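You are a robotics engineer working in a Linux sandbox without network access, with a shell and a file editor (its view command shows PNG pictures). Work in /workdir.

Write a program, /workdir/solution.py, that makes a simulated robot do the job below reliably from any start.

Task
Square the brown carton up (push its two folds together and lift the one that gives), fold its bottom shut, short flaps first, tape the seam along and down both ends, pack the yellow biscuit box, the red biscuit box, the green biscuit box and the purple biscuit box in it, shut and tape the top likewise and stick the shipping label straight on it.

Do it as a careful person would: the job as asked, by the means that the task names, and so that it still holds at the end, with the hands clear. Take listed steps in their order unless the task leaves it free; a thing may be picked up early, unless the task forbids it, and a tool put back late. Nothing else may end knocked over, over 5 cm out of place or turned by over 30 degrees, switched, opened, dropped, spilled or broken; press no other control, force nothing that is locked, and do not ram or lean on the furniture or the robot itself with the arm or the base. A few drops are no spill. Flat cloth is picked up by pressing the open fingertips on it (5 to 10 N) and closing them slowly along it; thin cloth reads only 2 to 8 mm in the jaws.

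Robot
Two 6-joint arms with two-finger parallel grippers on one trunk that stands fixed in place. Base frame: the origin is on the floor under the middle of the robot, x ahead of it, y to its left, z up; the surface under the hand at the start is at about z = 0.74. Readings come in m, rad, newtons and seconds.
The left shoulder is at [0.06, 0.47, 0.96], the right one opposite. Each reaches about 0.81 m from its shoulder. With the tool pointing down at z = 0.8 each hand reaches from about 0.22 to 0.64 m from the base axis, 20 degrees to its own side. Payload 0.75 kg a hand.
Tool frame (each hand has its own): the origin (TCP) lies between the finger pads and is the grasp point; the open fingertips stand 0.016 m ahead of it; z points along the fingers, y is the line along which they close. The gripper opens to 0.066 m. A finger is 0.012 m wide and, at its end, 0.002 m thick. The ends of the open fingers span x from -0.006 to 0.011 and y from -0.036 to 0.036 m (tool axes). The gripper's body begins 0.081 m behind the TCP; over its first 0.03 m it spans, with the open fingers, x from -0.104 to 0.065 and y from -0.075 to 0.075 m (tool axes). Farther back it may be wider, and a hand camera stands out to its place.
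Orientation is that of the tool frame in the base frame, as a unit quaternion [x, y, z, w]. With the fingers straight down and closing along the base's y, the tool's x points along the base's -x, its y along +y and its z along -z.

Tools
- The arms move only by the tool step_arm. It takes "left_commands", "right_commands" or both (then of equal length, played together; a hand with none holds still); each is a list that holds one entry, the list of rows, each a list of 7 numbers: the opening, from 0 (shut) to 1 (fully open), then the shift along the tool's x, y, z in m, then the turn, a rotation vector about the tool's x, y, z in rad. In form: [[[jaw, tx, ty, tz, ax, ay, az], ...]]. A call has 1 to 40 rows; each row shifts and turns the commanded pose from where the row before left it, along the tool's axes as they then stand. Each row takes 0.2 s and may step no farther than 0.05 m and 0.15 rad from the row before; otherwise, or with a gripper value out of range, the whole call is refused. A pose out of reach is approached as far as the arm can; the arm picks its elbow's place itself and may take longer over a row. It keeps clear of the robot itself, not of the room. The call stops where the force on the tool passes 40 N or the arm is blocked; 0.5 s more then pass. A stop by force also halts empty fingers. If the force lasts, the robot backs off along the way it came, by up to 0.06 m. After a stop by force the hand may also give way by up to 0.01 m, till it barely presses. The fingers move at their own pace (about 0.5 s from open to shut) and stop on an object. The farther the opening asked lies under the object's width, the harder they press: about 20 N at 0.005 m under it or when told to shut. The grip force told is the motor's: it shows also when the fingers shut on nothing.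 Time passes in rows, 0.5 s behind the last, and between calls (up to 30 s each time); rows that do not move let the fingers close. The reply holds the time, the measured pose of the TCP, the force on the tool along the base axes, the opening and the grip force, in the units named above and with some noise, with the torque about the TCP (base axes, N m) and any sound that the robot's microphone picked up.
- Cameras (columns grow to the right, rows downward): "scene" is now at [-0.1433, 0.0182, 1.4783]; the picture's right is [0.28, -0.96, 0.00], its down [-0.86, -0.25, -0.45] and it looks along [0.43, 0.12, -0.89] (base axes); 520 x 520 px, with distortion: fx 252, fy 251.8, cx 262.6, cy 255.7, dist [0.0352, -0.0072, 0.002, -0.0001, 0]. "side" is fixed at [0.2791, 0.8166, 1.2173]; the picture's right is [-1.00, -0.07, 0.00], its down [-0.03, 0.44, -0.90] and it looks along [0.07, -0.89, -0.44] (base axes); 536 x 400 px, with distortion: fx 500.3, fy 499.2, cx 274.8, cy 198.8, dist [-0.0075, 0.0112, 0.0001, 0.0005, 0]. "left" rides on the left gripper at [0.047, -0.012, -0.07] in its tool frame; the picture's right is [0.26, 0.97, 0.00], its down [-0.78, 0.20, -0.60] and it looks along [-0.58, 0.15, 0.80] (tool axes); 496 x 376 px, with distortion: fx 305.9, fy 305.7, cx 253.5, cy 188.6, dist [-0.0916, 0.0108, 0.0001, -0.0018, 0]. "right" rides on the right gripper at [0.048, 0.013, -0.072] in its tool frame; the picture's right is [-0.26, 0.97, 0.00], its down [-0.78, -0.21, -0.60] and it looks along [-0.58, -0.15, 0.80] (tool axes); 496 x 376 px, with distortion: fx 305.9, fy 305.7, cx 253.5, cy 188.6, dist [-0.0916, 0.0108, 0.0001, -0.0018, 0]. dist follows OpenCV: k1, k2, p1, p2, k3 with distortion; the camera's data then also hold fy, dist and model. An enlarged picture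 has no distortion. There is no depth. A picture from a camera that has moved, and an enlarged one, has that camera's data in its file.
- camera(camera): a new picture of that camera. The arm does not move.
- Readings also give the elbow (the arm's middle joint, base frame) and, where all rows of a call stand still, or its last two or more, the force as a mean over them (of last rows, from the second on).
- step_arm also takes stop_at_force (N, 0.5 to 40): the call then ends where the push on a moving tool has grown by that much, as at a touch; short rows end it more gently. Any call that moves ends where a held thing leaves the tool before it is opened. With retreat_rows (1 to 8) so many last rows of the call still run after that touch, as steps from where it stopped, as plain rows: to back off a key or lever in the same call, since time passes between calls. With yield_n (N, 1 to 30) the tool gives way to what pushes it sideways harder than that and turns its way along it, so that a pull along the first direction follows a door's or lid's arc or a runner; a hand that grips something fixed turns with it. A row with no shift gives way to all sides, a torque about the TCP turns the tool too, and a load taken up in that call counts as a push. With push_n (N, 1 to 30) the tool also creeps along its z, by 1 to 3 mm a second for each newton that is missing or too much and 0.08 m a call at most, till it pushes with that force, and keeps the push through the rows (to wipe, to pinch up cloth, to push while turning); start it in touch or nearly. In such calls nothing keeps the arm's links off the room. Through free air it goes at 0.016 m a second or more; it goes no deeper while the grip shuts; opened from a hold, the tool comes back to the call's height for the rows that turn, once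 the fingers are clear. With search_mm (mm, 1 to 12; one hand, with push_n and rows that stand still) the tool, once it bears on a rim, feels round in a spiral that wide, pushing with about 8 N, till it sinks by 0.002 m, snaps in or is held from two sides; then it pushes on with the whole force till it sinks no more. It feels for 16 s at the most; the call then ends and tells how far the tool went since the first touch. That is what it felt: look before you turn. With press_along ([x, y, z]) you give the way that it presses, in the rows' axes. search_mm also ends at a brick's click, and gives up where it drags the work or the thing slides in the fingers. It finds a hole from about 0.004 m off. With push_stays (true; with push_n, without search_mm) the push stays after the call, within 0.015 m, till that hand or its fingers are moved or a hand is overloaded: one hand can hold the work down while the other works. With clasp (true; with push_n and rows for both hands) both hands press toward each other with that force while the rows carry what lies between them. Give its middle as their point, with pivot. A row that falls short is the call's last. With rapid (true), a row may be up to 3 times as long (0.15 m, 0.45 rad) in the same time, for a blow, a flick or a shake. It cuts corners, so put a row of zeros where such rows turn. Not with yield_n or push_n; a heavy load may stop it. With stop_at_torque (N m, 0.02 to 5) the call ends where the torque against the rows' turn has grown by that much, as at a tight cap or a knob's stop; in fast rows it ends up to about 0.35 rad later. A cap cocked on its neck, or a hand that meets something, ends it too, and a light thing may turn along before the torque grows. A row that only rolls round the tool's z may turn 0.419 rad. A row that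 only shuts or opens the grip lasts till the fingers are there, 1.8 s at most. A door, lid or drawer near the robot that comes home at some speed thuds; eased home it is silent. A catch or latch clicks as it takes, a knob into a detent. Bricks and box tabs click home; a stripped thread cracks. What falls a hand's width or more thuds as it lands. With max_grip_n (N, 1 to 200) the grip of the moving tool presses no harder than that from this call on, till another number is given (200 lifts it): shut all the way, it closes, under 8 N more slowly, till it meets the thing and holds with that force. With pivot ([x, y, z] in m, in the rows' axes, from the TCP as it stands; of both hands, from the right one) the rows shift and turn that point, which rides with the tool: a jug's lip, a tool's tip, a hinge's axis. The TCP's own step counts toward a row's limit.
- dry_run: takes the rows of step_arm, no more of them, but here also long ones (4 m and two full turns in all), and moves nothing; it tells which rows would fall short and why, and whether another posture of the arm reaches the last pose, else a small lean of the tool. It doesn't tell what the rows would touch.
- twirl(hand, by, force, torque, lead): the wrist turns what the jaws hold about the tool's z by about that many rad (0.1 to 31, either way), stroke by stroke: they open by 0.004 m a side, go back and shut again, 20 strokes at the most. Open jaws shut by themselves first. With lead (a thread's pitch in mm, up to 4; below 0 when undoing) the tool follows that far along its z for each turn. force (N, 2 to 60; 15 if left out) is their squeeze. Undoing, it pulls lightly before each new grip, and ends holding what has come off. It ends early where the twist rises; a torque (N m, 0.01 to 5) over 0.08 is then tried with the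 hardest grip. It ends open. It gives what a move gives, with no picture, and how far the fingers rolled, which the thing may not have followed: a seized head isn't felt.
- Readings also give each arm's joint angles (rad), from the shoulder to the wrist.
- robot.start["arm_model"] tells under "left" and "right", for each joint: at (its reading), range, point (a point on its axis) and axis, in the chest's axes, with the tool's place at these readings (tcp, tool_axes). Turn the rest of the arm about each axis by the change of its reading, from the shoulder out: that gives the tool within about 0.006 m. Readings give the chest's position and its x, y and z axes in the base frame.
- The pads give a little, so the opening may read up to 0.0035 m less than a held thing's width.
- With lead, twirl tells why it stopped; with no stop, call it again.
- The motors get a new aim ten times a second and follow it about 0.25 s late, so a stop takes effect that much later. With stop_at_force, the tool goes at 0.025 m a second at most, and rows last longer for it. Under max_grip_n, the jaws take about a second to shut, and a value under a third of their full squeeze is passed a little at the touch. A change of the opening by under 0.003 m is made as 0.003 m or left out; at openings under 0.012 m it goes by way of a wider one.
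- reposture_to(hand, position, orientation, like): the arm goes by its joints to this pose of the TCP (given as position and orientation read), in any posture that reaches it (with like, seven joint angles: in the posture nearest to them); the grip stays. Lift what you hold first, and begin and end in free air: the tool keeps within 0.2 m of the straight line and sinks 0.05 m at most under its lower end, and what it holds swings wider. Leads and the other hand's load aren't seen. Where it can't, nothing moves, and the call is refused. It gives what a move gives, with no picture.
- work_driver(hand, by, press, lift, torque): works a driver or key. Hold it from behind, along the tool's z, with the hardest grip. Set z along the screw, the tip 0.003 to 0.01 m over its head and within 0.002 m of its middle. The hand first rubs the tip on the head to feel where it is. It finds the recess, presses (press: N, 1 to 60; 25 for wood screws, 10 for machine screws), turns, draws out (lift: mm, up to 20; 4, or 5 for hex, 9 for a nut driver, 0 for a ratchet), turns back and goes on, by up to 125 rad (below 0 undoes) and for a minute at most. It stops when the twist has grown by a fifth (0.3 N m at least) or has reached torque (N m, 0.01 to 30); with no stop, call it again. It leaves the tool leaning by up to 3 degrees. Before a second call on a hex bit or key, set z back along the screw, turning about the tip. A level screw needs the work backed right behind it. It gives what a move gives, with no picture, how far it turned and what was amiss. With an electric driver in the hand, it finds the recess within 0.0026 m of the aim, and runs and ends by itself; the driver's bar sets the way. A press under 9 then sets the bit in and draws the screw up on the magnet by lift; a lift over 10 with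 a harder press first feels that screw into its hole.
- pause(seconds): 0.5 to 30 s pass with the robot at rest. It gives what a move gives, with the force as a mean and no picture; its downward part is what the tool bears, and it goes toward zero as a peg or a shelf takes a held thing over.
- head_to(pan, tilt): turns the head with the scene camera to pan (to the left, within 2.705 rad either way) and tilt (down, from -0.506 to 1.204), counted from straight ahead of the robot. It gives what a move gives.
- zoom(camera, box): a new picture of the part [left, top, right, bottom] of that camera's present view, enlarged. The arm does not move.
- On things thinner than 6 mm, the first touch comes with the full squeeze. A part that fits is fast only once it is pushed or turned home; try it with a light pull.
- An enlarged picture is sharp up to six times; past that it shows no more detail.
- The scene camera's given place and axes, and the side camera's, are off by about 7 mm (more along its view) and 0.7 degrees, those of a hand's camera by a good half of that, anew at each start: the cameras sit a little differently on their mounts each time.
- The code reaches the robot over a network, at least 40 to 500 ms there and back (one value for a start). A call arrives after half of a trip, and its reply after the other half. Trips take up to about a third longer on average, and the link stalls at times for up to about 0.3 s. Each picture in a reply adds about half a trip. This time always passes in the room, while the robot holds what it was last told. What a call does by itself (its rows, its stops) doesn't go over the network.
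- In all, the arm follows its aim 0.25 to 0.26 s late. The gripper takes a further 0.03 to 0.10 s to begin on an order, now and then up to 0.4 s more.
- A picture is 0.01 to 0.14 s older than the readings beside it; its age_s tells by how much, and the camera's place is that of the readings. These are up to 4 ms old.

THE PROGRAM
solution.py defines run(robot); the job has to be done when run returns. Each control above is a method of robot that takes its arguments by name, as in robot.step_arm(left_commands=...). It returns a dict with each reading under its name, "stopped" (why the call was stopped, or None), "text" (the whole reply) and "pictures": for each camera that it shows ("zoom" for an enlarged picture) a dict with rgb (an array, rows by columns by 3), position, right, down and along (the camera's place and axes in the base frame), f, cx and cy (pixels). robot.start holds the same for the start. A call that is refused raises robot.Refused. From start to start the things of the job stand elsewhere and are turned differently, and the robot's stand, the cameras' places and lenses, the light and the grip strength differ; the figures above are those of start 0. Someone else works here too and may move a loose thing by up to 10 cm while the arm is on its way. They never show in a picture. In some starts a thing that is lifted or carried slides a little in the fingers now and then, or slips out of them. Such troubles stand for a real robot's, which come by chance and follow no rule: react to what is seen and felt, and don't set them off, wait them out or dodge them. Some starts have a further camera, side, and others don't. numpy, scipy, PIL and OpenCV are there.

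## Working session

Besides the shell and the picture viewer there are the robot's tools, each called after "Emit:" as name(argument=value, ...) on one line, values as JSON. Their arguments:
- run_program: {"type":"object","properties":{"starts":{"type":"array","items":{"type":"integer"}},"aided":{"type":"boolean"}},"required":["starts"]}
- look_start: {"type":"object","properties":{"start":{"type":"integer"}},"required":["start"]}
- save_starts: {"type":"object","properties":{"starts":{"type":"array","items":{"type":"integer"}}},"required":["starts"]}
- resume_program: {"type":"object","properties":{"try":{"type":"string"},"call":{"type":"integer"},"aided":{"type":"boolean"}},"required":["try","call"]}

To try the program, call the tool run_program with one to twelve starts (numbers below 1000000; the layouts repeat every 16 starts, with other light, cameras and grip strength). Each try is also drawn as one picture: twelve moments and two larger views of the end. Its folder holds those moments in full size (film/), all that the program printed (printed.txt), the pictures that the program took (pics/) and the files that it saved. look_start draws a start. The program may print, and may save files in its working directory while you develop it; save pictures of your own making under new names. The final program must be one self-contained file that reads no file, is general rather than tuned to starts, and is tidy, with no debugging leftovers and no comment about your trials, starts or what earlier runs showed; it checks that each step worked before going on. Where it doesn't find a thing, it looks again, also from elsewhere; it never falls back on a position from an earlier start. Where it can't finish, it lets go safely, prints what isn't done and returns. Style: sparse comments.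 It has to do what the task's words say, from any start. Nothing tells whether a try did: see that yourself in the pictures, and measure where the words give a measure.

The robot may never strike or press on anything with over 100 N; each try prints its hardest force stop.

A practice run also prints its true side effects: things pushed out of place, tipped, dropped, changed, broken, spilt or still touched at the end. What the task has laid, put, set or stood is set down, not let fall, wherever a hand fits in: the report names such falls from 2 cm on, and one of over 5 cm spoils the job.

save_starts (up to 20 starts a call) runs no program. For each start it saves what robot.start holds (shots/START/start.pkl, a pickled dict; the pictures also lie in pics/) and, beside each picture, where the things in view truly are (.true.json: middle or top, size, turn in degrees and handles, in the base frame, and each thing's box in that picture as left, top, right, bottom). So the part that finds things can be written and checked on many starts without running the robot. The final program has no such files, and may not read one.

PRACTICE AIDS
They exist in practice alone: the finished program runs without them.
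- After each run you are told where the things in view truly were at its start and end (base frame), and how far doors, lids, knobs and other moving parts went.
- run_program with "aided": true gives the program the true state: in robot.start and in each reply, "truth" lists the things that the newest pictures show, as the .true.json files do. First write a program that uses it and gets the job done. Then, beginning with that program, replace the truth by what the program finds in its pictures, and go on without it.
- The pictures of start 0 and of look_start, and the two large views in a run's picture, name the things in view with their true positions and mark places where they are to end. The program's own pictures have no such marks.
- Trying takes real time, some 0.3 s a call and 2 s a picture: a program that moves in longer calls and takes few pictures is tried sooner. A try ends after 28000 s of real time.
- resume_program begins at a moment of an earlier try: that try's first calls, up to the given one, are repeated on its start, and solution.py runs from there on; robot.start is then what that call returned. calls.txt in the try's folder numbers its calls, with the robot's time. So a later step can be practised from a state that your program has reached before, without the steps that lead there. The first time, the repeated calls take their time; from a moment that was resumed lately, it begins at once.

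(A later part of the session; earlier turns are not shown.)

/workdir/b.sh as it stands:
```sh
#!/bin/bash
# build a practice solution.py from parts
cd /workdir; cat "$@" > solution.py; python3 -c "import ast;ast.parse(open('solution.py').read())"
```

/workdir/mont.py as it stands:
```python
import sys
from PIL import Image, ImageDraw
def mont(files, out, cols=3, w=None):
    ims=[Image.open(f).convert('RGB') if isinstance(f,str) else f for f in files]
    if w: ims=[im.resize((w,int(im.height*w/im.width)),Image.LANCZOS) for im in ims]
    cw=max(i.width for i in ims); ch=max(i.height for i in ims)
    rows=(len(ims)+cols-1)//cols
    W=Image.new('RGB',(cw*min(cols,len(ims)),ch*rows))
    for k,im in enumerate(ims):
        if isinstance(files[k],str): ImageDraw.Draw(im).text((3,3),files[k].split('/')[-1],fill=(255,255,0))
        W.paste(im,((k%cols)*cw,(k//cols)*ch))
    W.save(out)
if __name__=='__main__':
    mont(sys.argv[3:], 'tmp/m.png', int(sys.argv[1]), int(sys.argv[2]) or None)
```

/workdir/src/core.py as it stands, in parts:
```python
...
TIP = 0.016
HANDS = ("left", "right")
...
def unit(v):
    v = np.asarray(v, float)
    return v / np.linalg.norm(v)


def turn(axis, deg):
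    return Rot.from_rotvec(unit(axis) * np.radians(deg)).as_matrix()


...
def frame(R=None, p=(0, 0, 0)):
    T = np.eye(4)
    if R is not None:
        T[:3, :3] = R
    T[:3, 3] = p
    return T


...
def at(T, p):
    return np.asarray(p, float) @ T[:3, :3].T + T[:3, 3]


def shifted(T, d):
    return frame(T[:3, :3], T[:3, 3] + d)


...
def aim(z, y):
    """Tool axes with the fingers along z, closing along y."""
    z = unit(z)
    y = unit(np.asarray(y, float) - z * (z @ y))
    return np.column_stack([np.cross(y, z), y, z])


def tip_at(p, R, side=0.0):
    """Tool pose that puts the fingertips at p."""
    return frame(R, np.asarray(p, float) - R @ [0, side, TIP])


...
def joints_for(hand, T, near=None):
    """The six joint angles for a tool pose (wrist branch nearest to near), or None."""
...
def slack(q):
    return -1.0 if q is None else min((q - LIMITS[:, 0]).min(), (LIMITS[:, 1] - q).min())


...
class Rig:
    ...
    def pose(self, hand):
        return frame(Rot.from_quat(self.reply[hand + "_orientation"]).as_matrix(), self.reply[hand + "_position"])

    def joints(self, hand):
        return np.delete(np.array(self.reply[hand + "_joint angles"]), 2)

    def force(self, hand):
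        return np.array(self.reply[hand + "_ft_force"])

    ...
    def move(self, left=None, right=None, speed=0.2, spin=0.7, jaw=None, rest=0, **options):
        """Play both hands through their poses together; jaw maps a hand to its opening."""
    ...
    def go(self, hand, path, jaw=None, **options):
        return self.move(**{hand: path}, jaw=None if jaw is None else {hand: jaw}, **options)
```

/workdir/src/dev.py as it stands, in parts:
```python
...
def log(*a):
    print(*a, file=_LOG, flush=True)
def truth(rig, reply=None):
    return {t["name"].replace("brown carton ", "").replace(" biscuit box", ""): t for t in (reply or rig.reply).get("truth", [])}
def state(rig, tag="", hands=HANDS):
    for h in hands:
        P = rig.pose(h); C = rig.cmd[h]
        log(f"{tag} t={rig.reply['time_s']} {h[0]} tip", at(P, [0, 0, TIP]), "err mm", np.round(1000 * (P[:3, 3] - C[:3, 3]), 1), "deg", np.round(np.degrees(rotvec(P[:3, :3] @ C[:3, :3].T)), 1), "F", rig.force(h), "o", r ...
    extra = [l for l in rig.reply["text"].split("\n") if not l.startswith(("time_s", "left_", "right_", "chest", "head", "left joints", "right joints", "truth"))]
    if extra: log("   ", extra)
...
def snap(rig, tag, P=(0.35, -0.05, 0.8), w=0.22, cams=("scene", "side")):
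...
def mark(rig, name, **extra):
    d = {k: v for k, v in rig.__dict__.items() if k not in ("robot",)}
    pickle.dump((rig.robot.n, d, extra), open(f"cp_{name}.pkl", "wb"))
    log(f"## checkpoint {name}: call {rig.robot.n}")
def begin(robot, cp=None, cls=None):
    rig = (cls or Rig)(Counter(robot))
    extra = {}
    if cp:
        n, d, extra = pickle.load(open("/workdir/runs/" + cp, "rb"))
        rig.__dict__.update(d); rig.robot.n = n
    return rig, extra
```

```bash
cd /workdir && R=runs/004_start3; cut -c1-130 $R/log.txt | head -27; ls $R/pics | grep zoom.png; python3 mont.py 2 700 $(ls $R/pics/*zoom.png | head -2) $R/s00_down_side.png $R/s02_end_side.png
```

```text
## checkpoint down: call 9
0 0 d0.006 t=9.8 l tip [0.321  0.1046 0.7412] err mm [1.  1.6 2.2] deg [ 0.   0.2 -0.2] F [-4.6  7.8  2.4] o 0.0659 0.2 
0 0 d0.006 t=9.8 r tip [ 0.3231 -0.2368  0.7412] err mm [ 3.  -3.9  2.2] deg [ 0.4 -0.2 -0.6] F [-4.2 -6.9  6.6] o 0.0659 0.1 
 carton ([0.33, 0.001, 0.742], -90.0, 0) {'left_wall': 2.0, 'right_wall': 2.0, 'left_b': 0.0, 'right_b': -0.0, 'back_wall': 178.0,
0 0 d0.012 t=10.8 l tip [0.3224 0.1041 0.7413] err mm [2.5 6.9 2.3] deg [0.7 0.4 0. ] F [-6.4 13.5  7.7] o 0.0659 0.0 
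0 0 d0.012 t=10.8 r tip [ 0.3234 -0.2365  0.7413] err mm [ 3.4 -9.4  2.3] deg [-0.3  0.2 -0.4] F [ -6.3 -12.6   8. ] o 0.0655 0.1 
 carton ([0.331, 0.0, 0.742], -90.0, 0) {'left_wall': 2.0, 'right_wall': 2.0, 'left_b': -0.0, 'right_b': -0.0, 'back_wall': 178.0,
0 0 d0.02 t=12.0 l tip [0.3242 0.1041 0.7409] err mm [ 4.4 14.6  1.9] deg [ 1.7  0.7 -0.2] F [-8.8 22.2 12.2] o 0.0659 0.0 
0 0 d0.02 t=12.0 r tip [ 0.3238 -0.2366  0.7417] err mm [  4.  -17.3   2.7] deg [-1.2  0.6 -0.3] F [ -8.1 -20.   13.9] o 0.0651 0.
 carton ([0.332, 0.0, 0.742], -90.0, 0) {'left_wall': 2.0, 'right_wall': 2.0, 'left_b': -0.1, 'right_b': -0.0, 'back_wall': 178.0,
z0.76 carton ([0.332, -0.001, 0.745], -91.0, 2) {'left_wall': 2.0, 'right_wall': 2.0, 'left_b': -0.1, 'right_b': -0.0, 'back_wall'
z0.78 carton ([0.332, -0.001, 0.751], -91.0, 5) {'left_wall': 2.0, 'right_wall': 2.0, 'left_b': 0.2, 'right_b': -0.0, 'back_wall':
 t=16.4 l tip [0.3248 0.1034 0.7414] err mm [4.8 2.3 2.4] deg [0.4 0.1 0.1] F [ 3.  -1.7  7.2] o 0.0659 0.1 
 t=16.4 r tip [ 0.3221 -0.2362  0.7769] err mm [ 2.2 -5.  -3.1] deg [-0.8  0.5 -0.4] F [ 6.   1.5 -3.1] o 0.0659 0.0 
light carton ([0.332, -0.001, 0.753], -91.0, 6) {'left_wall': 2.0, 'right_wall': 2.0, 'left_b': 0.2, 'right_b': -0.0, 'back_wall':
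-10 -10 d0.006 t=22.6 l tip [0.3211 0.1041 0.741 ] err mm [1.1 1.2 2. ] deg [-0.4 -0.2 -0. ] F [-4.5  7.7  2.5] o 0.0659 0.1 
-10 -10 d0.006 t=22.6 r tip [ 0.3273 -0.2364  0.7488] err mm [ 7.2 -3.5  9.8] deg [ 0.2 -0.5 -0.7] F [ -6.7 -10.3  16.4] o 0.0651 
 carton ([0.339, -0.008, 0.745], -91.0, 2) {'right_wall': 2.0, 'left_wall': 2.0, 'left_b': 0.2, 'right_b': 0.1, 'back_wall': 178.0
-10 -10 d0.012 t=23.6 l tip [0.3219 0.1032 0.741 ] err mm [2.  6.  1.9] deg [0.6 0.4 0. ] F [-5.9 13.3  4.7] o 0.0659 0.1 
-10 -10 d0.012 t=23.6 r tip [ 0.3278 -0.2356  0.7491] err mm [ 7.8 -8.5 10. ] deg [-0.6 -0.3 -1.4] F [ -8.7 -14.5  22.6] o 0.0647 
 carton ([0.34, -0.007, 0.745], -91.0, 2) {'right_wall': 2.0, 'left_wall': 2.0, 'left_b': 0.3, 'right_b': 0.1, 'back_wall': 178.0,
-10 -10 d0.02 t=24.8 l tip [0.3221 0.1032 0.7407] err mm [ 2.3 13.8  1.6] deg [1.7 0.8 0.1] F [-9.7 20.6  9.5] o 0.0659 0.0 
-10 -10 d0.02 t=24.8 r tip [ 0.3284 -0.2353  0.7492] err mm [  8.5 -16.   10.1] deg [-1.1  0.  -2.4] F [-10.9 -19.8  25.1] o 0.064
 carton ([0.34, -0.007, 0.745], -91.0, 2) {'right_wall': 2.0, 'left_wall': 2.0, 'left_b': 0.4, 'right_b': 0.1, 'back_wall': 178.0,
z0.76 carton ([0.341, -0.017, 0.742], -91.0, 0) {'right_wall': 2.0, 'left_wall': 2.0, 'right_b': 0.1, 'back_wall': 178.0, 'left_b'
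z0.78 carton ([0.341, -0.017, 0.742], -91.0, 0) {'right_wall': 2.0, 'left_wall': 2.0, 'right_b': 0.1, 'back_wall': 178.0, 'left_b'
 t=29.2 l tip [0.3199 0.0933 0.7399] err mm [-0.2 -7.5  0.9] deg [-0.7 -0.2 -0.4] F [  5.9 -10.1  -1.2] o 0.0659 0.1 
005_zoom.png
006_zoom.png
008_zoom.png
010_zoom.png
060_zoom.png
061_zoom.png
```

View /workdir/tmp/m.png

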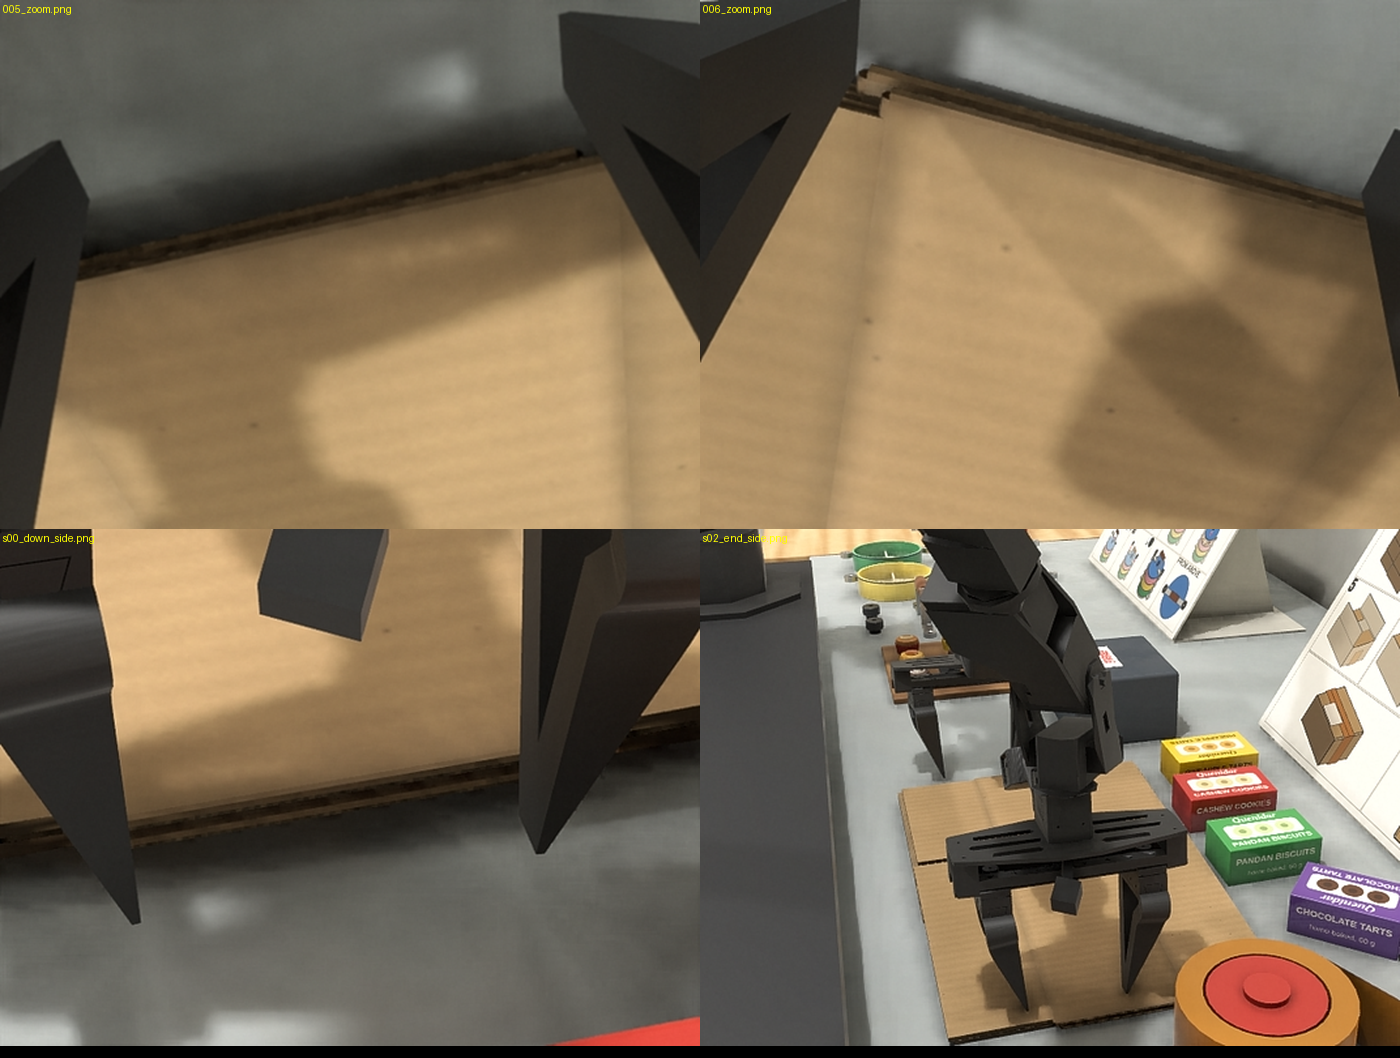

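```bash
cd /workdir && cat > src/exp.py <<'E'
def run(robot):
    rig, _ = begin(robot)
    rig.reply = rig.robot.head_to(pan=-0.08, tilt=0.95)
    rig.reply = rig.robot.camera(camera="scene")
    def poses(tl, tr, d, zl, zr, dx=-0.012):
        RL = C[:3, :3] @ aim([0, -np.tan(np.radians(tl)), -1], [1, 0, 0]); RR = C[:3, :3] @ aim([0, np.tan(np.radians(tr)), -1], [-1, 0, 0])
        return tip_at(at(C, [dx, 0.1 + 0.006 - d, zl]), RL), tip_at(at(C, [dx, -0.234 - 0.006 + d, zr]), RR)
    def short(tag):
        t = truth(rig); c = t.get("brown carton", {})
        log(tag, "zl %.4f zr %.4f" % tuple(at(rig.pose(h), [0, 0, TIP])[2] for h in HANDS), "Fy", rig.force("left")[1], rig.force("right")[1], "tilt", c.get("tilt"), c.get("centre"), "wall", [t[k]["now"] for k in ("right wall", "left wall") if k in t])
        return max([t[k]["now"] for k in ("right wall", "left wall") if k in t] + [0])
    first = True
    for tl, tr, zr, side in ((-5, 10, 0.746, "l"), (8, 15, 0.744, "r"), (8, 15, 0.746, "r"), (8, 15, 0.742, "r"), (-5, 15, 0.745, "r")):
        c = truth(rig)["brown carton"]
        C = frame(turn(Z, c["yaw"] + 90), c["centre"][:2] + [0])
        rig.move(*poses(tl, tr, -0.014, 0.78, 0.78), speed=0.15)
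        rig.move(*poses(tl, tr, -0.014, 0.735, 0.735), speed=0.08, rest=1)
        rig.move(*poses(tl, tr, -0.008, 0.737, zr), speed=0.05, rest=1)
        for d in (0.006, 0.016, 0.026):
            rig.move(*poses(tl, tr, d, 0.737, zr), speed=0.03, rest=1); short(f"{tl} {tr} {zr} d{d}")
        for dz in (0.015, 0.03, 0.05):
            z = (0.737 + dz, zr) if side == "l" else (0.737, zr + dz)
            rig.move(*poses(tl, tr, 0.026, *z), speed=0.03, rest=1); w = short(f"   {side} dz{dz}")
        if w > 4: break
        rig.move(*poses(tl, tr, 0.01, 0.739, zr), speed=0.05)
        rig.move(*poses(tl, tr, -0.014, 0.742, zr), speed=0.05)
        rig.move(*poses(tl, tr, -0.014, 0.78, 0.78), speed=0.1)
    snap(rig, "end", w=0.28)
    mark(rig, "end")
E
./b.sh src/core.py src/dev.py src/exp.py
```

```text
(no output)
```

Emit:
run_program(starts=[4], aided=true)

```text
start 4: the program ran to its end; ended at 98 s after 66 calls; force stops 2, the hardest at 40 N; side effects: none; picture: runs/005_start4/film.png
truly, at the start (base frame, m): brown carton middle [0.38, -0.048, 0.742], turned -90.0 degrees; yellow biscuit box middle [0.381, 0.138, 0.756], turned 106.0 degrees; brown carton inside top [0.34, -0.048, 0.811], turned -90.0 degrees; red biscuit box middle [0.577, -0.03, 0.756], turned 4.0 degrees; green biscuit box middle [0.578, -0.138, 0.756], turned 176.0 degrees; purple biscuit box middle [0.565, -0.239, 0.756], turned -2.0 degrees; shipping label middle [0.483, 0.15, 0.815], turned -90.0 degrees; red tape gun middle [0.434, -0.377, 0.769], turned 0.0 degrees; brown carton back top flap middle [0.46, -0.182, 0.75], turned to 0.0 degrees (shut 90.0, open 0.0); brown carton back wall middle [0.38, -0.182, 0.75], turned to 178.0 degrees (shut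 90.0, open 0.0); brown carton back bottom flap middle [0.3, -0.182, 0.75], turned to 0.0 degrees (shut 90.0, open 0.0); chocolate tart middle [0.333, 0.287, 0.759], turned -90.0 degrees; cashew cookie middle [0.391, 0.287, 0.759], turned 4.0 degrees; brown carton left bottom flap middle [0.304, -0.015, 0.748], turned to 0.0 degrees (shut 90.0, open 0.0); label feeder middle [0.521, 0.15, 0.777], turned -90.0 degrees; brown carton left wall middle [0.38, -0.015, 0.748], turned to 2.0 degrees (shut 90.0, open 0.0)
truly, at the end (base frame, m): brown carton middle [0.391, -0.061, 0.742], turned -84.0 degrees; yellow biscuit box middle [0.381, 0.138, 0.756], turned 106.0 degrees; brown carton inside top [0.352, -0.066, 0.811], turned -84.0 degrees; red biscuit box middle [0.577, -0.03, 0.756], turned 4.0 degrees; green biscuit box middle [0.578, -0.138, 0.756], turned 176.0 degrees; purple biscuit box middle [0.569, -0.239, 0.756], turned 1.0 degrees; shipping label middle [0.483, 0.15, 0.815], turned -90.0 degrees; brown carton right wall middle [0.41, -0.228, 0.744], turned to 2.0 degrees (shut 90.0, open 0.0); brown carton left wall middle [0.388, -0.029, 0.748], turned to 2.0 degrees (shut 90.0, open 0.0); brown carton right bottom flap middle [0.334, -0.236, 0.745], turned to 1.2 degrees (shut 90.0, open 0.0); brown carton left bottom flap middle [0.312, -0.037, 0.749], turned to -1.3 degrees (shut 90.0, open 0.0); red tape gun middle [0.437, -0.398, 0.769], turned -6.0 degrees; brown carton back wall middle [0.406, -0.195, 0.75], turned to 178.0 degrees (shut 90.0, open 0.0); brown carton back bottom flap middle [0.327, -0.204, 0.751], turned to -0.9 degrees (shut 90.0, open 0.0); brown carton right top flap middle [0.485, -0.219, 0.744], turned to 0.1 degrees (shut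 90.0, open 0.0); brown carton left top flap middle [0.463, -0.021, 0.748], turned to -0.1 degrees (shut 90.0, open 0.0)
truly, parts that move: brown carton back top flap turns from 90 (shut) to 0 (open) degrees: 0 at the start, -13.7 to 0.4 on the way, 0.4 at the end; brown carton back wall turns from 90 (shut) to 0 (open) degrees: 178 at the start, 175.7 to 178 on the way, 178 at the end; brown carton back bottom flap turns from 90 (shut) to 0 (open) degrees: 0 at the start, -0.9 to 0 on the way, -0.9 at the end; brown carton left bottom flap turns from 90 (shut) to 0 (open) degrees: 0 at the start, -1.3 to 0 on the way, -1.3 at the end; brown carton left wall turns from 90 (shut) to 0 (open) degrees: 2 at the start, 2 to 4.4 on the way, 2 at the end; brown carton left top flap turns from 90 (shut) to 0 (open) degrees: 0 at the start, -0.1 to 0 on the way, -0.1 at the end; brown carton front bottom flap turns from 90 (shut) to 0 (open) degrees: 0 at the start, 0 to 1.4 on the way, 1.2 at the end; brown carton front top flap turns from 90 (shut) to 0 (open) degrees: 0 at the start, 0 to 0.4 on the way, 0.3 at the end
```

```bash
cd /workdir && R=$(ls -d runs/* | tail -1); cut -c1-150 $R/log.txt
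```

```text
-5 10 0.746 d0.006 zl 0.7419 zr 0.7472 Fy 15.7 -4.9 tilt 0 [0.381, -0.05, 0.742] wall [2.0]
-5 10 0.746 d0.016 zl 0.7416 zr 0.7469 Fy 24.8 -11.2 tilt 0 [0.383, -0.051, 0.742] wall [2.0]
-5 10 0.746 d0.026 zl 0.7418 zr 0.7465 Fy -1.0 -1.1 tilt 0 [0.385, -0.053, 0.742] wall [2.0]
   l dz0.015 zl 0.7438 zr 0.7452 Fy 7.6 -19.1 tilt 1 [0.386, -0.053, 0.743] wall [2.0]
   l dz0.03 zl 0.7478 zr 0.7444 Fy -1.3 -16.7 tilt 2 [0.386, -0.052, 0.745] wall [2.0]
   l dz0.05 zl 0.7660 zr 0.7446 Fy 11.4 -14.5 tilt 5 [0.385, -0.05, 0.758] wall [2.0]
8 15 0.744 d0.006 zl 0.7421 zr 0.7452 Fy 12.1 -5.8 tilt 0 [0.382, -0.053, 0.742] wall [2.0]
8 15 0.744 d0.016 zl 0.7417 zr 0.7450 Fy 19.0 -14.0 tilt 0 [0.386, -0.055, 0.742] wall [2.0]
8 15 0.744 d0.026 zl 0.7419 zr 0.7448 Fy 24.7 -21.2 tilt 0 [0.389, -0.056, 0.742] wall [2.0]
   r dz0.015 zl 0.7419 zr 0.7493 Fy 23.6 -14.6 tilt 1 [0.388, -0.056, 0.743] wall [2.0]
   r dz0.03 zl 0.7419 zr 0.7632 Fy 22.0 -15.0 tilt 3 [0.388, -0.056, 0.747] wall [2.0]
   r dz0.05 zl 0.7420 zr 0.7840 Fy 22.7 -12.0 tilt 7 [0.388, -0.056, 0.753] wall [2.0]
8 15 0.746 d0.006 zl 0.7421 zr 0.7463 Fy 10.8 -5.5 tilt 0 [0.384, -0.054, 0.742] wall [2.0]
8 15 0.746 d0.016 zl 0.7414 zr 0.7455 Fy 19.8 -13.4 tilt 0 [0.386, -0.056, 0.742] wall [2.0]
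8 15 0.746 d0.026 zl 0.7416 zr 0.7452 Fy 28.3 -21.6 tilt 0 [0.391, -0.057, 0.742] wall [2.0]
   r dz0.015 zl 0.7417 zr 0.7517 Fy 23.5 -14.8 tilt 1 [0.391, -0.058, 0.743] wall [2.0]
   r dz0.03 zl 0.7417 zr 0.7661 Fy 22.3 -14.1 tilt 3 [0.391, -0.059, 0.748] wall [2.0]
   r dz0.05 zl 0.7417 zr 0.7855 Fy 21.2 -14.0 tilt 7 [0.39, -0.059, 0.754] wall [2.0]
8 15 0.742 d0.006 zl 0.7421 zr 0.7448 Fy 10.2 -12.0 tilt 0 [0.383, -0.058, 0.742] wall [2.0]
8 15 0.742 d0.016 zl 0.7417 zr 0.7448 Fy 16.2 -15.8 tilt 0 [0.385, -0.061, 0.742] wall [2.0]
8 15 0.742 d0.026 zl 0.7415 zr 0.7444 Fy 27.4 -20.8 tilt 0 [0.389, -0.061, 0.742] wall [2.0]
   r dz0.015 zl 0.7416 zr 0.7460 Fy 22.5 -15.6 tilt 0 [0.388, -0.062, 0.742] wall [2.0]
   r dz0.03 zl 0.7416 zr 0.7616 Fy 22.4 -16.0 tilt 3 [0.388, -0.063, 0.747] wall [2.0]
   r dz0.05 zl 0.7416 zr 0.7819 Fy 22.0 -14.3 tilt 6 [0.388, -0.063, 0.753] wall [2.0]
-5 15 0.745 d0.006 zl 0.7420 zr 0.7452 Fy 15.5 -6.7 tilt 0 [0.385, -0.061, 0.742] wall [2.0]
-5 15 0.745 d0.016 zl 0.7421 zr 0.7447 Fy 22.5 -11.9 tilt 0 [0.389, -0.063, 0.742] wall [2.0]
-5 15 0.745 d0.026 zl 0.7421 zr 0.7445 Fy -7.1 -0.5 tilt 0 [0.392, -0.065, 0.742] wall [2.0]
   r dz0.015 zl 0.7419 zr 0.7518 Fy 14.0 -14.8 tilt 1 [0.392, -0.065, 0.744] wall [2.0]
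   r dz0.03 zl 0.7418 zr 0.7664 Fy 15.4 -13.3 tilt 4 [0.392, -0.065, 0.748] wall [2.0]
   r dz0.05 zl 0.7418 zr 0.7865 Fy 16.0 -13.2 tilt 7 [0.392, -0.065, 0.754] wall [2.0]
## checkpoint end: call 66
```

```bash
cd /workdir
cat > src/exp.py <<'E'
def run(robot):
    rig, _ = begin(robot)
    rig.reply = rig.robot.head_to(pan=-0.08, tilt=0.95)
    rig.reply = rig.robot.camera(camera="scene")
    def short(tag):
        t = truth(rig); c = t.get("brown carton", {})
        log(tag, *[at(rig.pose(h), [0, 0, TIP]) for h in HANDS], rig.force("left"), rig.force("right"), c.get("centre"), c.get("yaw"), c.get("tilt"), "wall", [t[k]["now"] for k in ("right wall", "left wall") if k in t])
    RL = aim([0, 0, -1], [0, 1, 0]); RR = aim([0, 0.3, -1], [-1, 0, 0])
    rig.move(tip_at([0.457, 0.012, 0.8], RL), tip_at([0.31, -0.25, 0.8], RR), jaw={"left": 0.45, "right": 0.5})
    rig.move(tip_at([0.457, 0.012, 0.736], RL), tip_at([0.31, -0.25, 0.736], RR), speed=0.06, rest=1); short("down")
    rig.move(tip_at([0.457, 0.012, 0.749], RL), speed=0.03, rest=1); short("hover")
    rig.move(tip_at([0.44, 0.012, 0.749], RL), speed=0.02, rest=1); short("push")
    rig.move(tip_at([0.443, 0.012, 0.733], RL), speed=0.02, rest=1); short("press")
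    snap(rig, "press", w=0.28, cams=("scene", "side", "left"))
    mark(rig, "press")
    for y, z in ((-0.235, 0.739), (-0.226, 0.74), (-0.222, 0.755), (-0.22, 0.77), (-0.212, 0.785), (-0.2, 0.8)):
        rig.move(right=tip_at([0.31, y, z], RR), speed=0.03, rest=1); short(f"{y} {z}")
    snap(rig, "lift", w=0.28)
    mark(rig, "lift")
E
./b.sh src/core.py src/dev.py src/exp.py
```

```text
(no output)
```

Emit:
run_program(starts=[3], aided=true)

```text
start 3: the program ran to its end; ended at 22 s after 20 calls; force stops 0; side effects: parcel left top is still touched; picture: runs/006_start3/film.png
truly, at the start (base frame, m): brown carton middle [0.33, 0.002, 0.742], turned -90.0 degrees; yellow biscuit box middle [0.529, 0.051, 0.756], turned -179.0 degrees; brown carton inside top [0.29, 0.002, 0.811], turned -90.0 degrees; red biscuit box middle [0.515, -0.021, 0.756], turned -1.0 degrees; green biscuit box middle [0.515, -0.105, 0.756], turned 1.0 degrees; purple biscuit box middle [0.541, -0.204, 0.756], turned 139.0 degrees; shipping label middle [0.433, 0.2, 0.815], turned -90.0 degrees; brown carton back wall middle [0.33, -0.132, 0.75], turned to 178.0 degrees (shut 90.0, open 0.0); brown carton right wall middle [0.33, -0.165, 0.744], turned to 2.0 degrees (shut 90.0, open 0.0); brown carton back bottom flap middle [0.25, -0.132, 0.75], turned to 0.0 degrees (shut 90.0, open 0.0); brown carton back top flap middle [0.41, -0.132, 0.75], turned to 0.0 degrees (shut 90.0, open 0.0); brown carton right bottom flap middle [0.254, -0.165, 0.744], turned to -0.0 degrees (shut 90.0, open 0.0); brown carton right top flap middle [0.406, -0.165, 0.744], turned to -0.0 degrees (shut 90.0, open 0.0); brown carton left bottom flap middle [0.254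, 0.035, 0.748], turned to 0.0 degrees (shut 90.0, open 0.0); brown carton front bottom flap middle [0.25, 0.002, 0.742], turned to 0.0 degrees (shut 90.0, open 0.0); red tape gun middle [0.383, -0.327, 0.769], turned 0.0 degrees
truly, at the end (base frame, m): yellow biscuit box middle [0.529, 0.051, 0.756], turned -179.0 degrees; brown carton inside top [0.284, 0.012, 0.811], turned -93.0 degrees; red biscuit box middle [0.515, -0.021, 0.756], turned -1.0 degrees; green biscuit box middle [0.515, -0.105, 0.756], turned 1.0 degrees; purple biscuit box middle [0.541, -0.204, 0.756], turned 139.0 degrees; shipping label middle [0.433, 0.2, 0.815], turned -90.0 degrees; brown carton front top flap middle [0.403, 0.005, 0.742], turned to -0.0 degrees (shut 90.0, open 0.0); brown carton left top flap middle [0.401, 0.038, 0.748], turned to 0.5 degrees (shut 90.0, open 0.0); brown carton right wall middle [0.313, -0.158, 0.744], turned to 2.0 degrees (shut 90.0, open 0.0); brown carton back wall middle [0.315, -0.125, 0.75], turned to 178.0 degrees (shut 90.0, open 0.0); brown carton right bottom flap middle [0.237, -0.154, 0.744], turned to -0.1 degrees (shut 90.0, open 0.0); brown carton right top flap middle [0.39, -0.162, 0.744], turned to -0.0 degrees (shut 90.0, open 0.0); brown carton left wall middle [0.325, 0.042, 0.748], turned to 2.0 degrees (shut 90.0, open 0.0); brown carton back bottom flap middle [0.235, -0.121, 0.75], turned to 0.1 degrees (shut 90.0, open 0.0); brown carton back top flap middle [0.395, -0.13, 0.75], turned to 0.0 degrees (shut 90.0, open 0.0); red tape gun middle [0.383, -0.327, 0.769], turned 0.0 degrees
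truly, parts that move: brown carton back wall turns from 90 (shut) to 0 (open) degrees: 178 at the start, 178 to 178 on the way, 178 at the end; brown carton right wall turns from 90 (shut) to 0 (open) degrees: 2 at the start, 2 to 2 on the way, 2 at the end; brown carton back bottom flap turns from 90 (shut) to 0 (open) degrees: 0 at the start, 0 to 0.1 on the way, 0.1 at the end; brown carton back top flap turns from 90 (shut) to 0 (open) degrees: 0 at the start, 0 to 0 on the way, 0 at the end; brown carton right bottom flap turns from 90 (shut) to 0 (open) degrees: -0 at the start, -0.1 to -0 on the way, -0.1 at the end; brown carton right top flap turns from 90 (shut) to 0 (open) degrees: -0 at the start, -0 to -0 on the way, -0 at the end; brown carton left bottom flap turns from 90 (shut) to 0 (open) degrees: 0 at the start, 0 to 0 on the way, 0 at the end; brown carton front bottom flap turns from 90 (shut) to 0 (open) degrees: 0 at the start, 0 to 0 on the way, 0 at the end
```

```bash
cd /workdir && R=$(ls -d runs/* | tail -1); cut -c1-170 $R/log.txt; python3 mont.py 2 600 $R/s00*left.png $R/s00*side.png $R/s01*.png
```

```text
down [0.4509 0.0108 0.7485] [ 0.3118 -0.2442  0.7429] [ 1.  -2.1  2.6] [-4.9 -4.2 16.1] [0.33, 0.002, 0.742] -90.0 0 wall [2.0, 2.0]
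hover [0.4489 0.013  0.7527] [ 0.3117 -0.2442  0.7429] [-8.7 10.2  1.3] [-7.5 -5.8 15.7] [0.329, 0.003, 0.742] -90.0 0 wall [2.0, 2.0]
push [0.4395 0.0177 0.7479] [ 0.3118 -0.2441  0.7429] [ 13.9 -15.2  -1.8] [-5.6 -5.2 15.4] [0.322, 0.002, 0.742] -88.0 0 wall [2.0, 2.0]
press [0.4413 0.0144 0.7479] [ 0.3117 -0.2442  0.7429] [-10.3  13.3   8.5] [-6.3 -4.4 15.2] [0.323, 0.0, 0.742] -88.0 0 wall [2.0, 2.0]
## checkpoint press: call 12
-0.235 0.739 [0.4414 0.0142 0.7479] [ 0.315  -0.2403  0.7431] [-9.4 11.3  9.1] [ -4.3 -10.9  11.1] None None None wall [2.0, 2.0]
-0.226 0.74 [0.4422 0.0146 0.7478] [ 0.314  -0.2318  0.7432] [-7.8 11.7  7.7] [ -7.3 -11.6   9.4] None None None wall [2.0, 2.0]
-0.222 0.755 [0.4425 0.0145 0.748 ] [ 0.3073 -0.2282  0.7485] [-7.2 10.3  8.6] [-0.4 -4.7 -6.6] None None None wall [2.0, 2.0]
-0.22 0.77 [0.4434 0.0148 0.7486] [ 0.3077 -0.2279  0.7624] [-6.4  8.1 10. ] [-0.8 -6.2 -7.6] None None None wall [2.0, 2.0]
-0.212 0.785 [0.4434 0.0143 0.7481] [ 0.3077 -0.2134  0.7802] [-4.8  6.3  8.4] [-0.4 -0.2 -6.6] None None None wall [2.0, 2.0]
-0.2 0.8 [0.4433 0.014  0.7479] [ 0.3083 -0.2028  0.7949] [-3.4  6.8  8.6] [ 0.1 -1.6 -5. ] None None None wall [2.0, 2.0]
## checkpoint lift: call 20
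```

View /workdir/tmp/m.png

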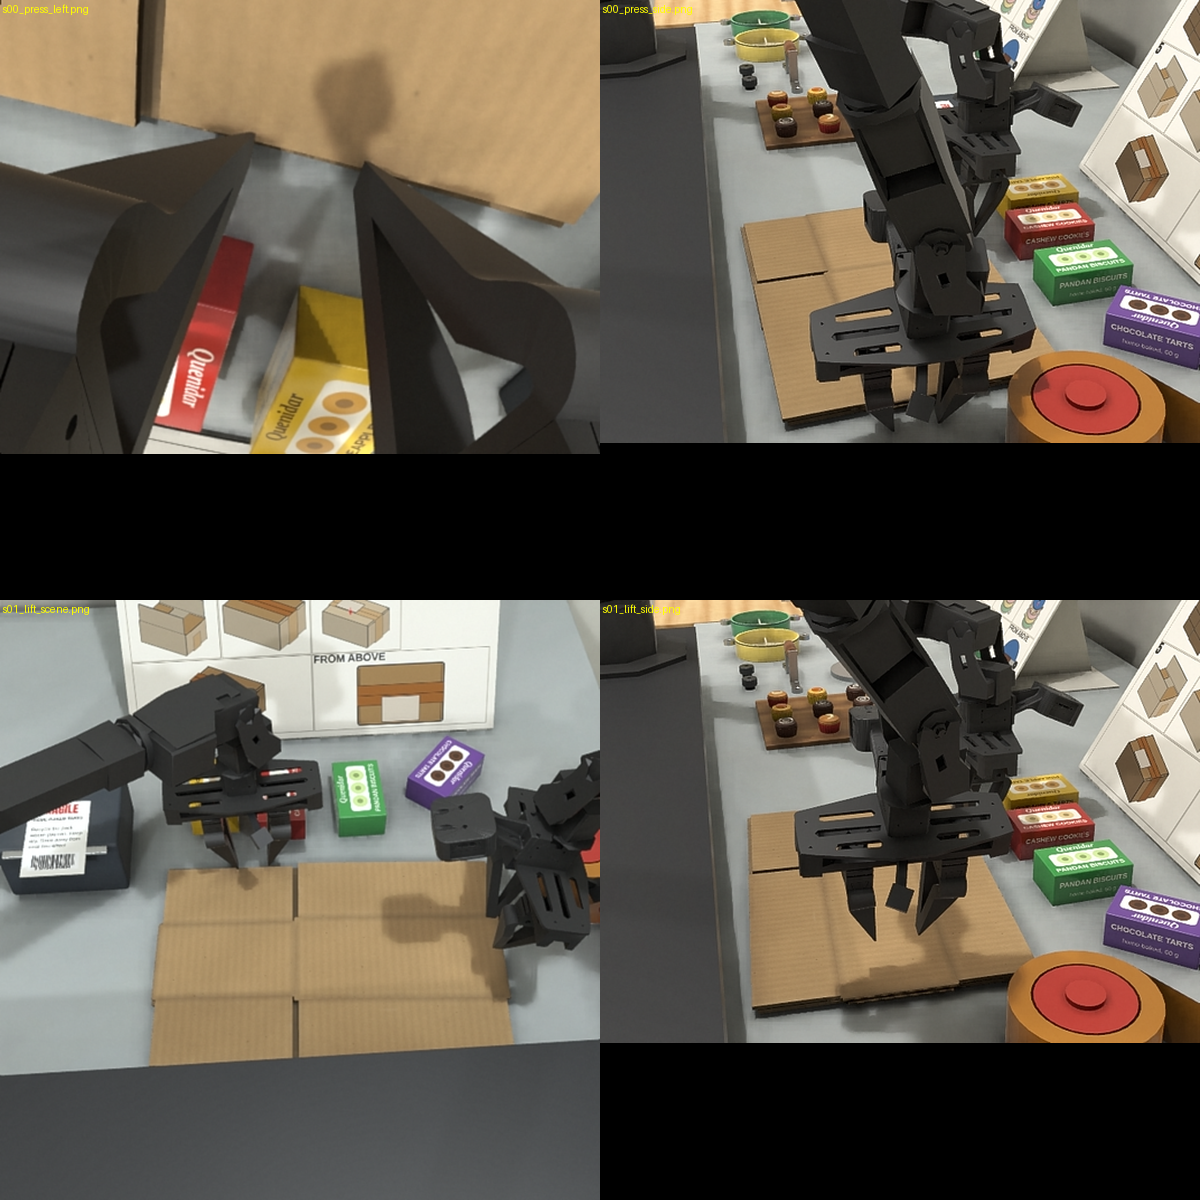

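```bash
cd /workdir && cat > src/exp.py <<'E'
def run(robot):
    rig, _ = begin(robot)
    rig.reply = rig.robot.head_to(pan=-0.08, tilt=0.95)
    rng = np.random.default_rng(1)
    rec = []
    def note(kind):
        for h in HANDS:
            q = rig.joints(h)
            rec.append((kind, h, rig.reply["time_s"], joints_for(h, rig.cmd[h], q), joints_for(h, rig.pose(h), q), q, rig.force(h), rig.reply[h + "_torque"]))
    note("start")
    for i in range(12):
        P = {}
        for h, s in (("left", 1), ("right", -1)):
            while True:
                T = tip_at([rng.uniform(0.28, 0.45), s * rng.uniform(0.13, 0.25), rng.uniform(0.9, 1.0)], turn(X, -s * rng.uniform(-10, 45)) @ turn(Y, rng.uniform(-25, 25)) @ aim(-Z, turn(Z, -s * rng.uniform(-20, 60)) @ Y))
                q = joints_for(h, T)
                if slack(q) > 0.2 and q[4] > 0.4: break
            P[h] = T
        rig.move(P["left"], P["right"]); note("big")
        rig.move(P["left"], P["right"], rest=1); note("still")
        if i % 3 == 0:
            d = unit(rng.normal(size=3)) * 0.004
            for k in list(range(1, 5)) + list(range(3, -3, -1)):
                rig.move(shifted(P["left"], d * k), shifted(P["right"], d * k)); note("small")
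    pickle.dump(rec, open("rec.pkl", "wb"))
    rig.move(tip_at([0.3, 0.35, 1.0], aim(-Z, Y)), tip_at([0.325, -0.344, 0.9], aim(-Z, Y)))
    rig.reply = rig.robot.camera(camera="right")
    def gun(tag):
        g = truth(rig).get("red tape gun")
        state(rig, tag, ["right"]); log("   gun", g and (g["centre"], g["yaw"], g["tilt"], g["handles"], g["foot_top_z"]))
    rig.go("right", tip_at([0.325, -0.344, 0.742], aim(-Z, Y)), speed=0.1, jaw=0.8); gun("down")
    rig.go("right", rig.cmd["right"], jaw=0.0, rest=2); gun("shut")
    snap(rig, "shut", P=(0.38, -0.33, 0.8), cams=("right", "side"))
    mark(rig, "shut")
    rig.go("right", tip_at([0.325, -0.344, 0.8], aim(-Z, Y)), speed=0.05); gun("lift")
    rig.go("right", tip_at([0.325, -0.344, 0.9], aim(-Z, Y)), speed=0.08, rest=5); gun("lift")
    snap(rig, "lift", P=(0.38, -0.33, 0.85), cams=("right", "side"))
    gun("lift")
    mark(rig, "lift")
E
./b.sh src/core.py src/dev.py src/exp.py
```

```text
(no output)
```

Emit:
run_program(starts=[3], aided=true)

```text
start 3: the program ran to its end; ended at 80 s after 76 calls; force stops 0; side effects: parcel gun is still touched; picture: runs/007_start3/film.png
truly, at the start (base frame, m): brown carton middle [0.33, 0.002, 0.742], turned -90.0 degrees; yellow biscuit box middle [0.529, 0.051, 0.756], turned -179.0 degrees; brown carton inside top [0.29, 0.002, 0.811], turned -90.0 degrees; red biscuit box middle [0.515, -0.021, 0.756], turned -1.0 degrees; green biscuit box middle [0.515, -0.105, 0.756], turned 1.0 degrees; purple biscuit box middle [0.541, -0.204, 0.756], turned 139.0 degrees; shipping label middle [0.433, 0.2, 0.815], turned -90.0 degrees; brown carton back wall middle [0.33, -0.132, 0.75], turned to 178.0 degrees (shut 90.0, open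 0.0); brown carton right wall middle [0.33, -0.165, 0.744], turned to 2.0 degrees (shut 90.0, open 0.0); brown carton back bottom flap middle [0.25, -0.132, 0.75], turned to 0.0 degrees (shut 90.0, open 0.0); brown carton back top flap middle [0.41, -0.132, 0.75], turned to 0.0 degrees (shut 90.0, open 0.0); brown carton right bottom flap middle [0.254, -0.165, 0.744], turned to -0.0 degrees (shut 90.0, open 0.0); brown carton right top flap middle [0.406, -0.165, 0.744], turned to -0.0 degrees (shut 90.0, open 0.0); brown carton left bottom flap middle [0.254, 0.035, 0.748], turned to 0.0 degrees (shut 90.0, open 0.0); brown carton front bottom flap middle [0.25, 0.002, 0.742], turned to 0.0 degrees (shut 90.0, open 0.0); red tape gun middle [0.383, -0.327, 0.769], turned 0.0 degrees
truly, at the end (base frame, m): brown carton middle [0.33, 0.002, 0.742], turned -90.0 degrees; yellow biscuit box middle [0.529, 0.051, 0.756], turned -179.0 degrees; brown carton inside top [0.29, 0.002, 0.811], turned -90.0 degrees; red biscuit box middle [0.515, -0.021, 0.756], turned -1.0 degrees; green biscuit box middle [0.515, -0.105, 0.756], turned 1.0 degrees; purple biscuit box middle [0.541, -0.204, 0.756], turned 139.0 degrees; shipping label middle [0.433, 0.2, 0.815], turned -90.0 degrees; red tape gun middle [0.369, -0.326, 0.874], turned 0.0 degrees; brown carton right wall middle [0.33, -0.165, 0.744], turned to 2.0 degrees (shut 90.0, open 0.0); brown carton right bottom flap middle [0.254, -0.165, 0.744], turned to -0.0 degrees (shut 90.0, open 0.0); chocolate tart middle [0.283, 0.337, 0.759], turned -90.0 degrees; brown carton right top flap middle [0.406, -0.165, 0.744], turned to -0.0 degrees (shut 90.0, open 0.0); cashew cookie middle [0.341, 0.337, 0.759], turned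 4.0 degrees; baked pineapple tart middle [0.283, 0.395, 0.759], turned 4.0 degrees; brown carton back wall middle [0.33, -0.132, 0.75], turned to 178.0 degrees (shut 90.0, open 0.0); chocolate tart middle [0.341, 0.395, 0.759], turned -43.0 degrees
truly, parts that move: brown carton back wall turns from 90 (shut) to 0 (open) degrees: 178 at the start, 178 to 178 on the way, 178 at the end; brown carton right wall turns from 90 (shut) to 0 (open) degrees: 2 at the start, 2 to 2 on the way, 2 at the end; brown carton back bottom flap turns from 90 (shut) to 0 (open) degrees: 0 at the start, 0 to 0 on the way, 0 at the end; brown carton back top flap turns from 90 (shut) to 0 (open) degrees: 0 at the start, 0 to 0 on the way, 0 at the end; brown carton right bottom flap turns from 90 (shut) to 0 (open) degrees: -0 at the start, -0 to -0 on the way, -0 at the end; brown carton right top flap turns from 90 (shut) to 0 (open) degrees: -0 at the start, -0 to -0 on the way, -0 at the end; brown carton left bottom flap turns from 90 (shut) to 0 (open) degrees: 0 at the start, 0 to 0 on the way, 0 at the end; brown carton front bottom flap turns from 90 (shut) to 0 (open) degrees: 0 at the start, 0 to 0 on the way, 0 at the end
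```

```bash
cd /workdir && R=$(ls -d runs/* | tail -1); cut -c1-170 $R/log.txt; python3 mont.py 2 600 $R/s00*.png $R/s01*.png
python3 - <<E
import pickle, numpy as np
np.set_printoptions(precision=1, suppress=True, linewidth=200)
rec=pickle.load(open('$R/rec.pkl','rb'))
for h in ('right',):
    r=[x for x in rec if x[1]==h]
    for a,b in list(zip(r,r[1:]))[:34]:
        print(b[0][:3], 'dcmd', (1000*(b[3]-a[3])).round().astype(int), 'err', 1000*(b[4]-b[3]))
E
```

```text
down t=72.9 r tip [ 0.33   -0.3378  0.7466] err mm [4.8 5.9 4.6] deg [ 0.9 -0.6  0.3] F [0.6 0.1 3.1] o 0.053 0.1 
   gun ([0.383, -0.327, 0.769], 0.0, 0, [[0.29, -0.344, 0.769]], [0.74, 0.798])
shut t=74.5 r tip [ 0.329  -0.3378  0.7452] err mm [3.9 5.9 3.2] deg [ 0.9 -0.5  0. ] F [2.4 1.1 5. ] o 0.0218 25.3 
   gun ([0.384, -0.325, 0.769], -1.0, 0, [[0.29, -0.341, 0.769]], [0.74, 0.798])
## checkpoint shut: call 72
lift t=77.0 r tip [ 0.318  -0.3433  0.7933] err mm [-6.7  0.6 -6.7] deg [0.3 1.1 0.1] F [-0.1  0.3 -8.8] o 0.0218 24.6 
   gun ([0.374, -0.328, 0.802], 0.0, 14, [[0.283, -0.345, 0.825]], [0.737, 0.868])
lift t=80.0 r tip [ 0.3186 -0.3438  0.891 ] err mm [-5.9  0.2 -9. ] deg [0.  1.7 0.2] F [-0.8  1.5 -9.6] o 0.0218 25.0 
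   gun ([0.369, -0.326, 0.874], 0.0, 39, [[0.296, -0.344, 0.933]], [0.754, 0.993])
lift t=80.0 r tip [ 0.3186 -0.3438  0.891 ] err mm [-5.9  0.2 -9. ] deg [0.  1.7 0.2] F [-0.8  1.5 -9.6] o 0.0218 25.0 
   gun ([0.369, -0.326, 0.874], 0.0, 39, [[0.296, -0.344, 0.933]], [0.754, 0.993])
## checkpoint lift: call 76
big dcmd [-228  372 -370   23  241 -607] err [ 1.9 -7.9 12.2  4.9 -5.5  4.4]
sti dcmd [0 0 0 0 0 0] err [ 1.7 -3.5  4.3  5.3 -0.2  0.4]
sma dcmd [  3 -13  30   1 -17   2] err [ -1.1   9.4 -12.9   4.8   4.1  -0.4]
sma dcmd [  3 -13  29   1 -16   3] err [ -3.8  21.8 -13.2   3.2   4.   -3.8]
sma dcmd [  3 -12  28   1 -16   3] err [ -6.8  23.8 -14.    3.6   4.6  -5. ]
sma dcmd [  3 -12  27   1 -16   3] err [ -6.9  23.3 -15.8   2.4   5.1  -7. ]
sma dcmd [ -3  12 -27  -1  16  -3] err [-3.2 10.2  0.1  2.5  0.5 -3.4]
sma dcmd [ -3  12 -28  -1  16  -3] err [-0.8 -2.1 -1.   3.6  1.9 -2.3]
sma dcmd [ -3  13 -29  -1  16  -3] err [ 2.4 -3.5  2.3  4.5 -0.1  0.9]
sma dcmd [ -3  13 -30  -1  17  -2] err [ 4.3 -4.5  2.3  5.   0.9  3. ]
sma dcmd [ -3  14 -31  -1  17  -2] err [ 5.4 -2.4 -0.1  6.3  3.   4.4]
sma dcmd [ -3  14 -32  -1  18  -2] err [ 4.8  1.5 -6.1  6.2  5.1  4. ]
big dcmd [-244 -637 1006  802 -619 -649] err [ 5.6  8.1 -5.8 -4.   0.4  5.1]
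sti dcmd [0 0 0 0 0 0] err [ 5.8  8.6 -6.3 -3.9  1.4  7.7]
big dcmd [ 273  373 -696 -913  415  769] err [-8.1 -9.5  9.8 12.6 -4.9 -4.7]
sti dcmd [0 0 0 0 0 0] err [-8.3 -6.8  5.1  9.2 -0.6 -3.1]
big dcmd [ -29    7   65  236   61 -337] err [  4.6  -4.7 -11.7   0.7  -0.2  -0.2]
sti dcmd [0 0 0 0 0 0] err [ 4.2 -4.6 -9.1  3.4 -1.8  0.9]
sma dcmd [-6 -4 -2 -1  7 -5] err [ 4.2 -0.1 -5.6  2.5 -0.9  0.5]
sma dcmd [-6 -4 -2 -1  7 -5] err [ 4.4  2.8 -0.6  4.8 -2.9  1.3]
sma dcmd [-6 -4 -2 -1  7 -5] err [ 2.6  7.3  0.7  7.  -0.9 -0.7]
sma dcmd [-6 -4 -3 -1  7 -5] err [ 2.2 11.7  3.2  6.9 -1.1 -2.2]
sma dcmd [ 6  4  3  1 -7  5] err [-3.9  6.5  1.6  4.6  4.6 -9.4]
sma dcmd [ 6  4  2  1 -7  5] err [-8.5  2.3 -1.5  3.4  4.  -9.1]
sma dcmd [ 6  4  2  1 -7  5] err [ -8.2  -1.2  -4.    3.8   5.6 -10.2]
sma dcmd [ 6  4  2  1 -7  5] err [-8.6 -4.9 -7.2  3.1  4.  -7.7]
sma dcmd [ 6  4  2  1 -7  5] err [-9.5 -3.3 -8.5  2.9  3.8 -8.6]
sma dcmd [ 6  4  2  1 -7  5] err [-10.2  -8.3  -8.6   2.9   4.6 -10.8]
big dcmd [ -50 -174  375  470 -425  228] err [  2.5  16.4 -15.   -6.8   9.7  -2. ]
sti dcmd [0 0 0 0 0 0] err [  2.   16.5 -13.6  -3.2   9.3  -2.3]
big dcmd [  46  379 -687 -643  505 -555] err [-6.  -3.5  2.4 11.8 -1.9  3. ]
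sti dcmd [0 0 0 0 0 0] err [-6.2  0.8 -4.3  8.8  5.4  4.4]
big dcmd [ 111 -171  193  -66 -300  949] err [ -5.6  19.1  -8.5   6.7   2.  -11.8]
sti dcmd [0 0 0 0 0 0] err [-5.8 18.9 -7.6  6.7  1.3 -9.9]
```

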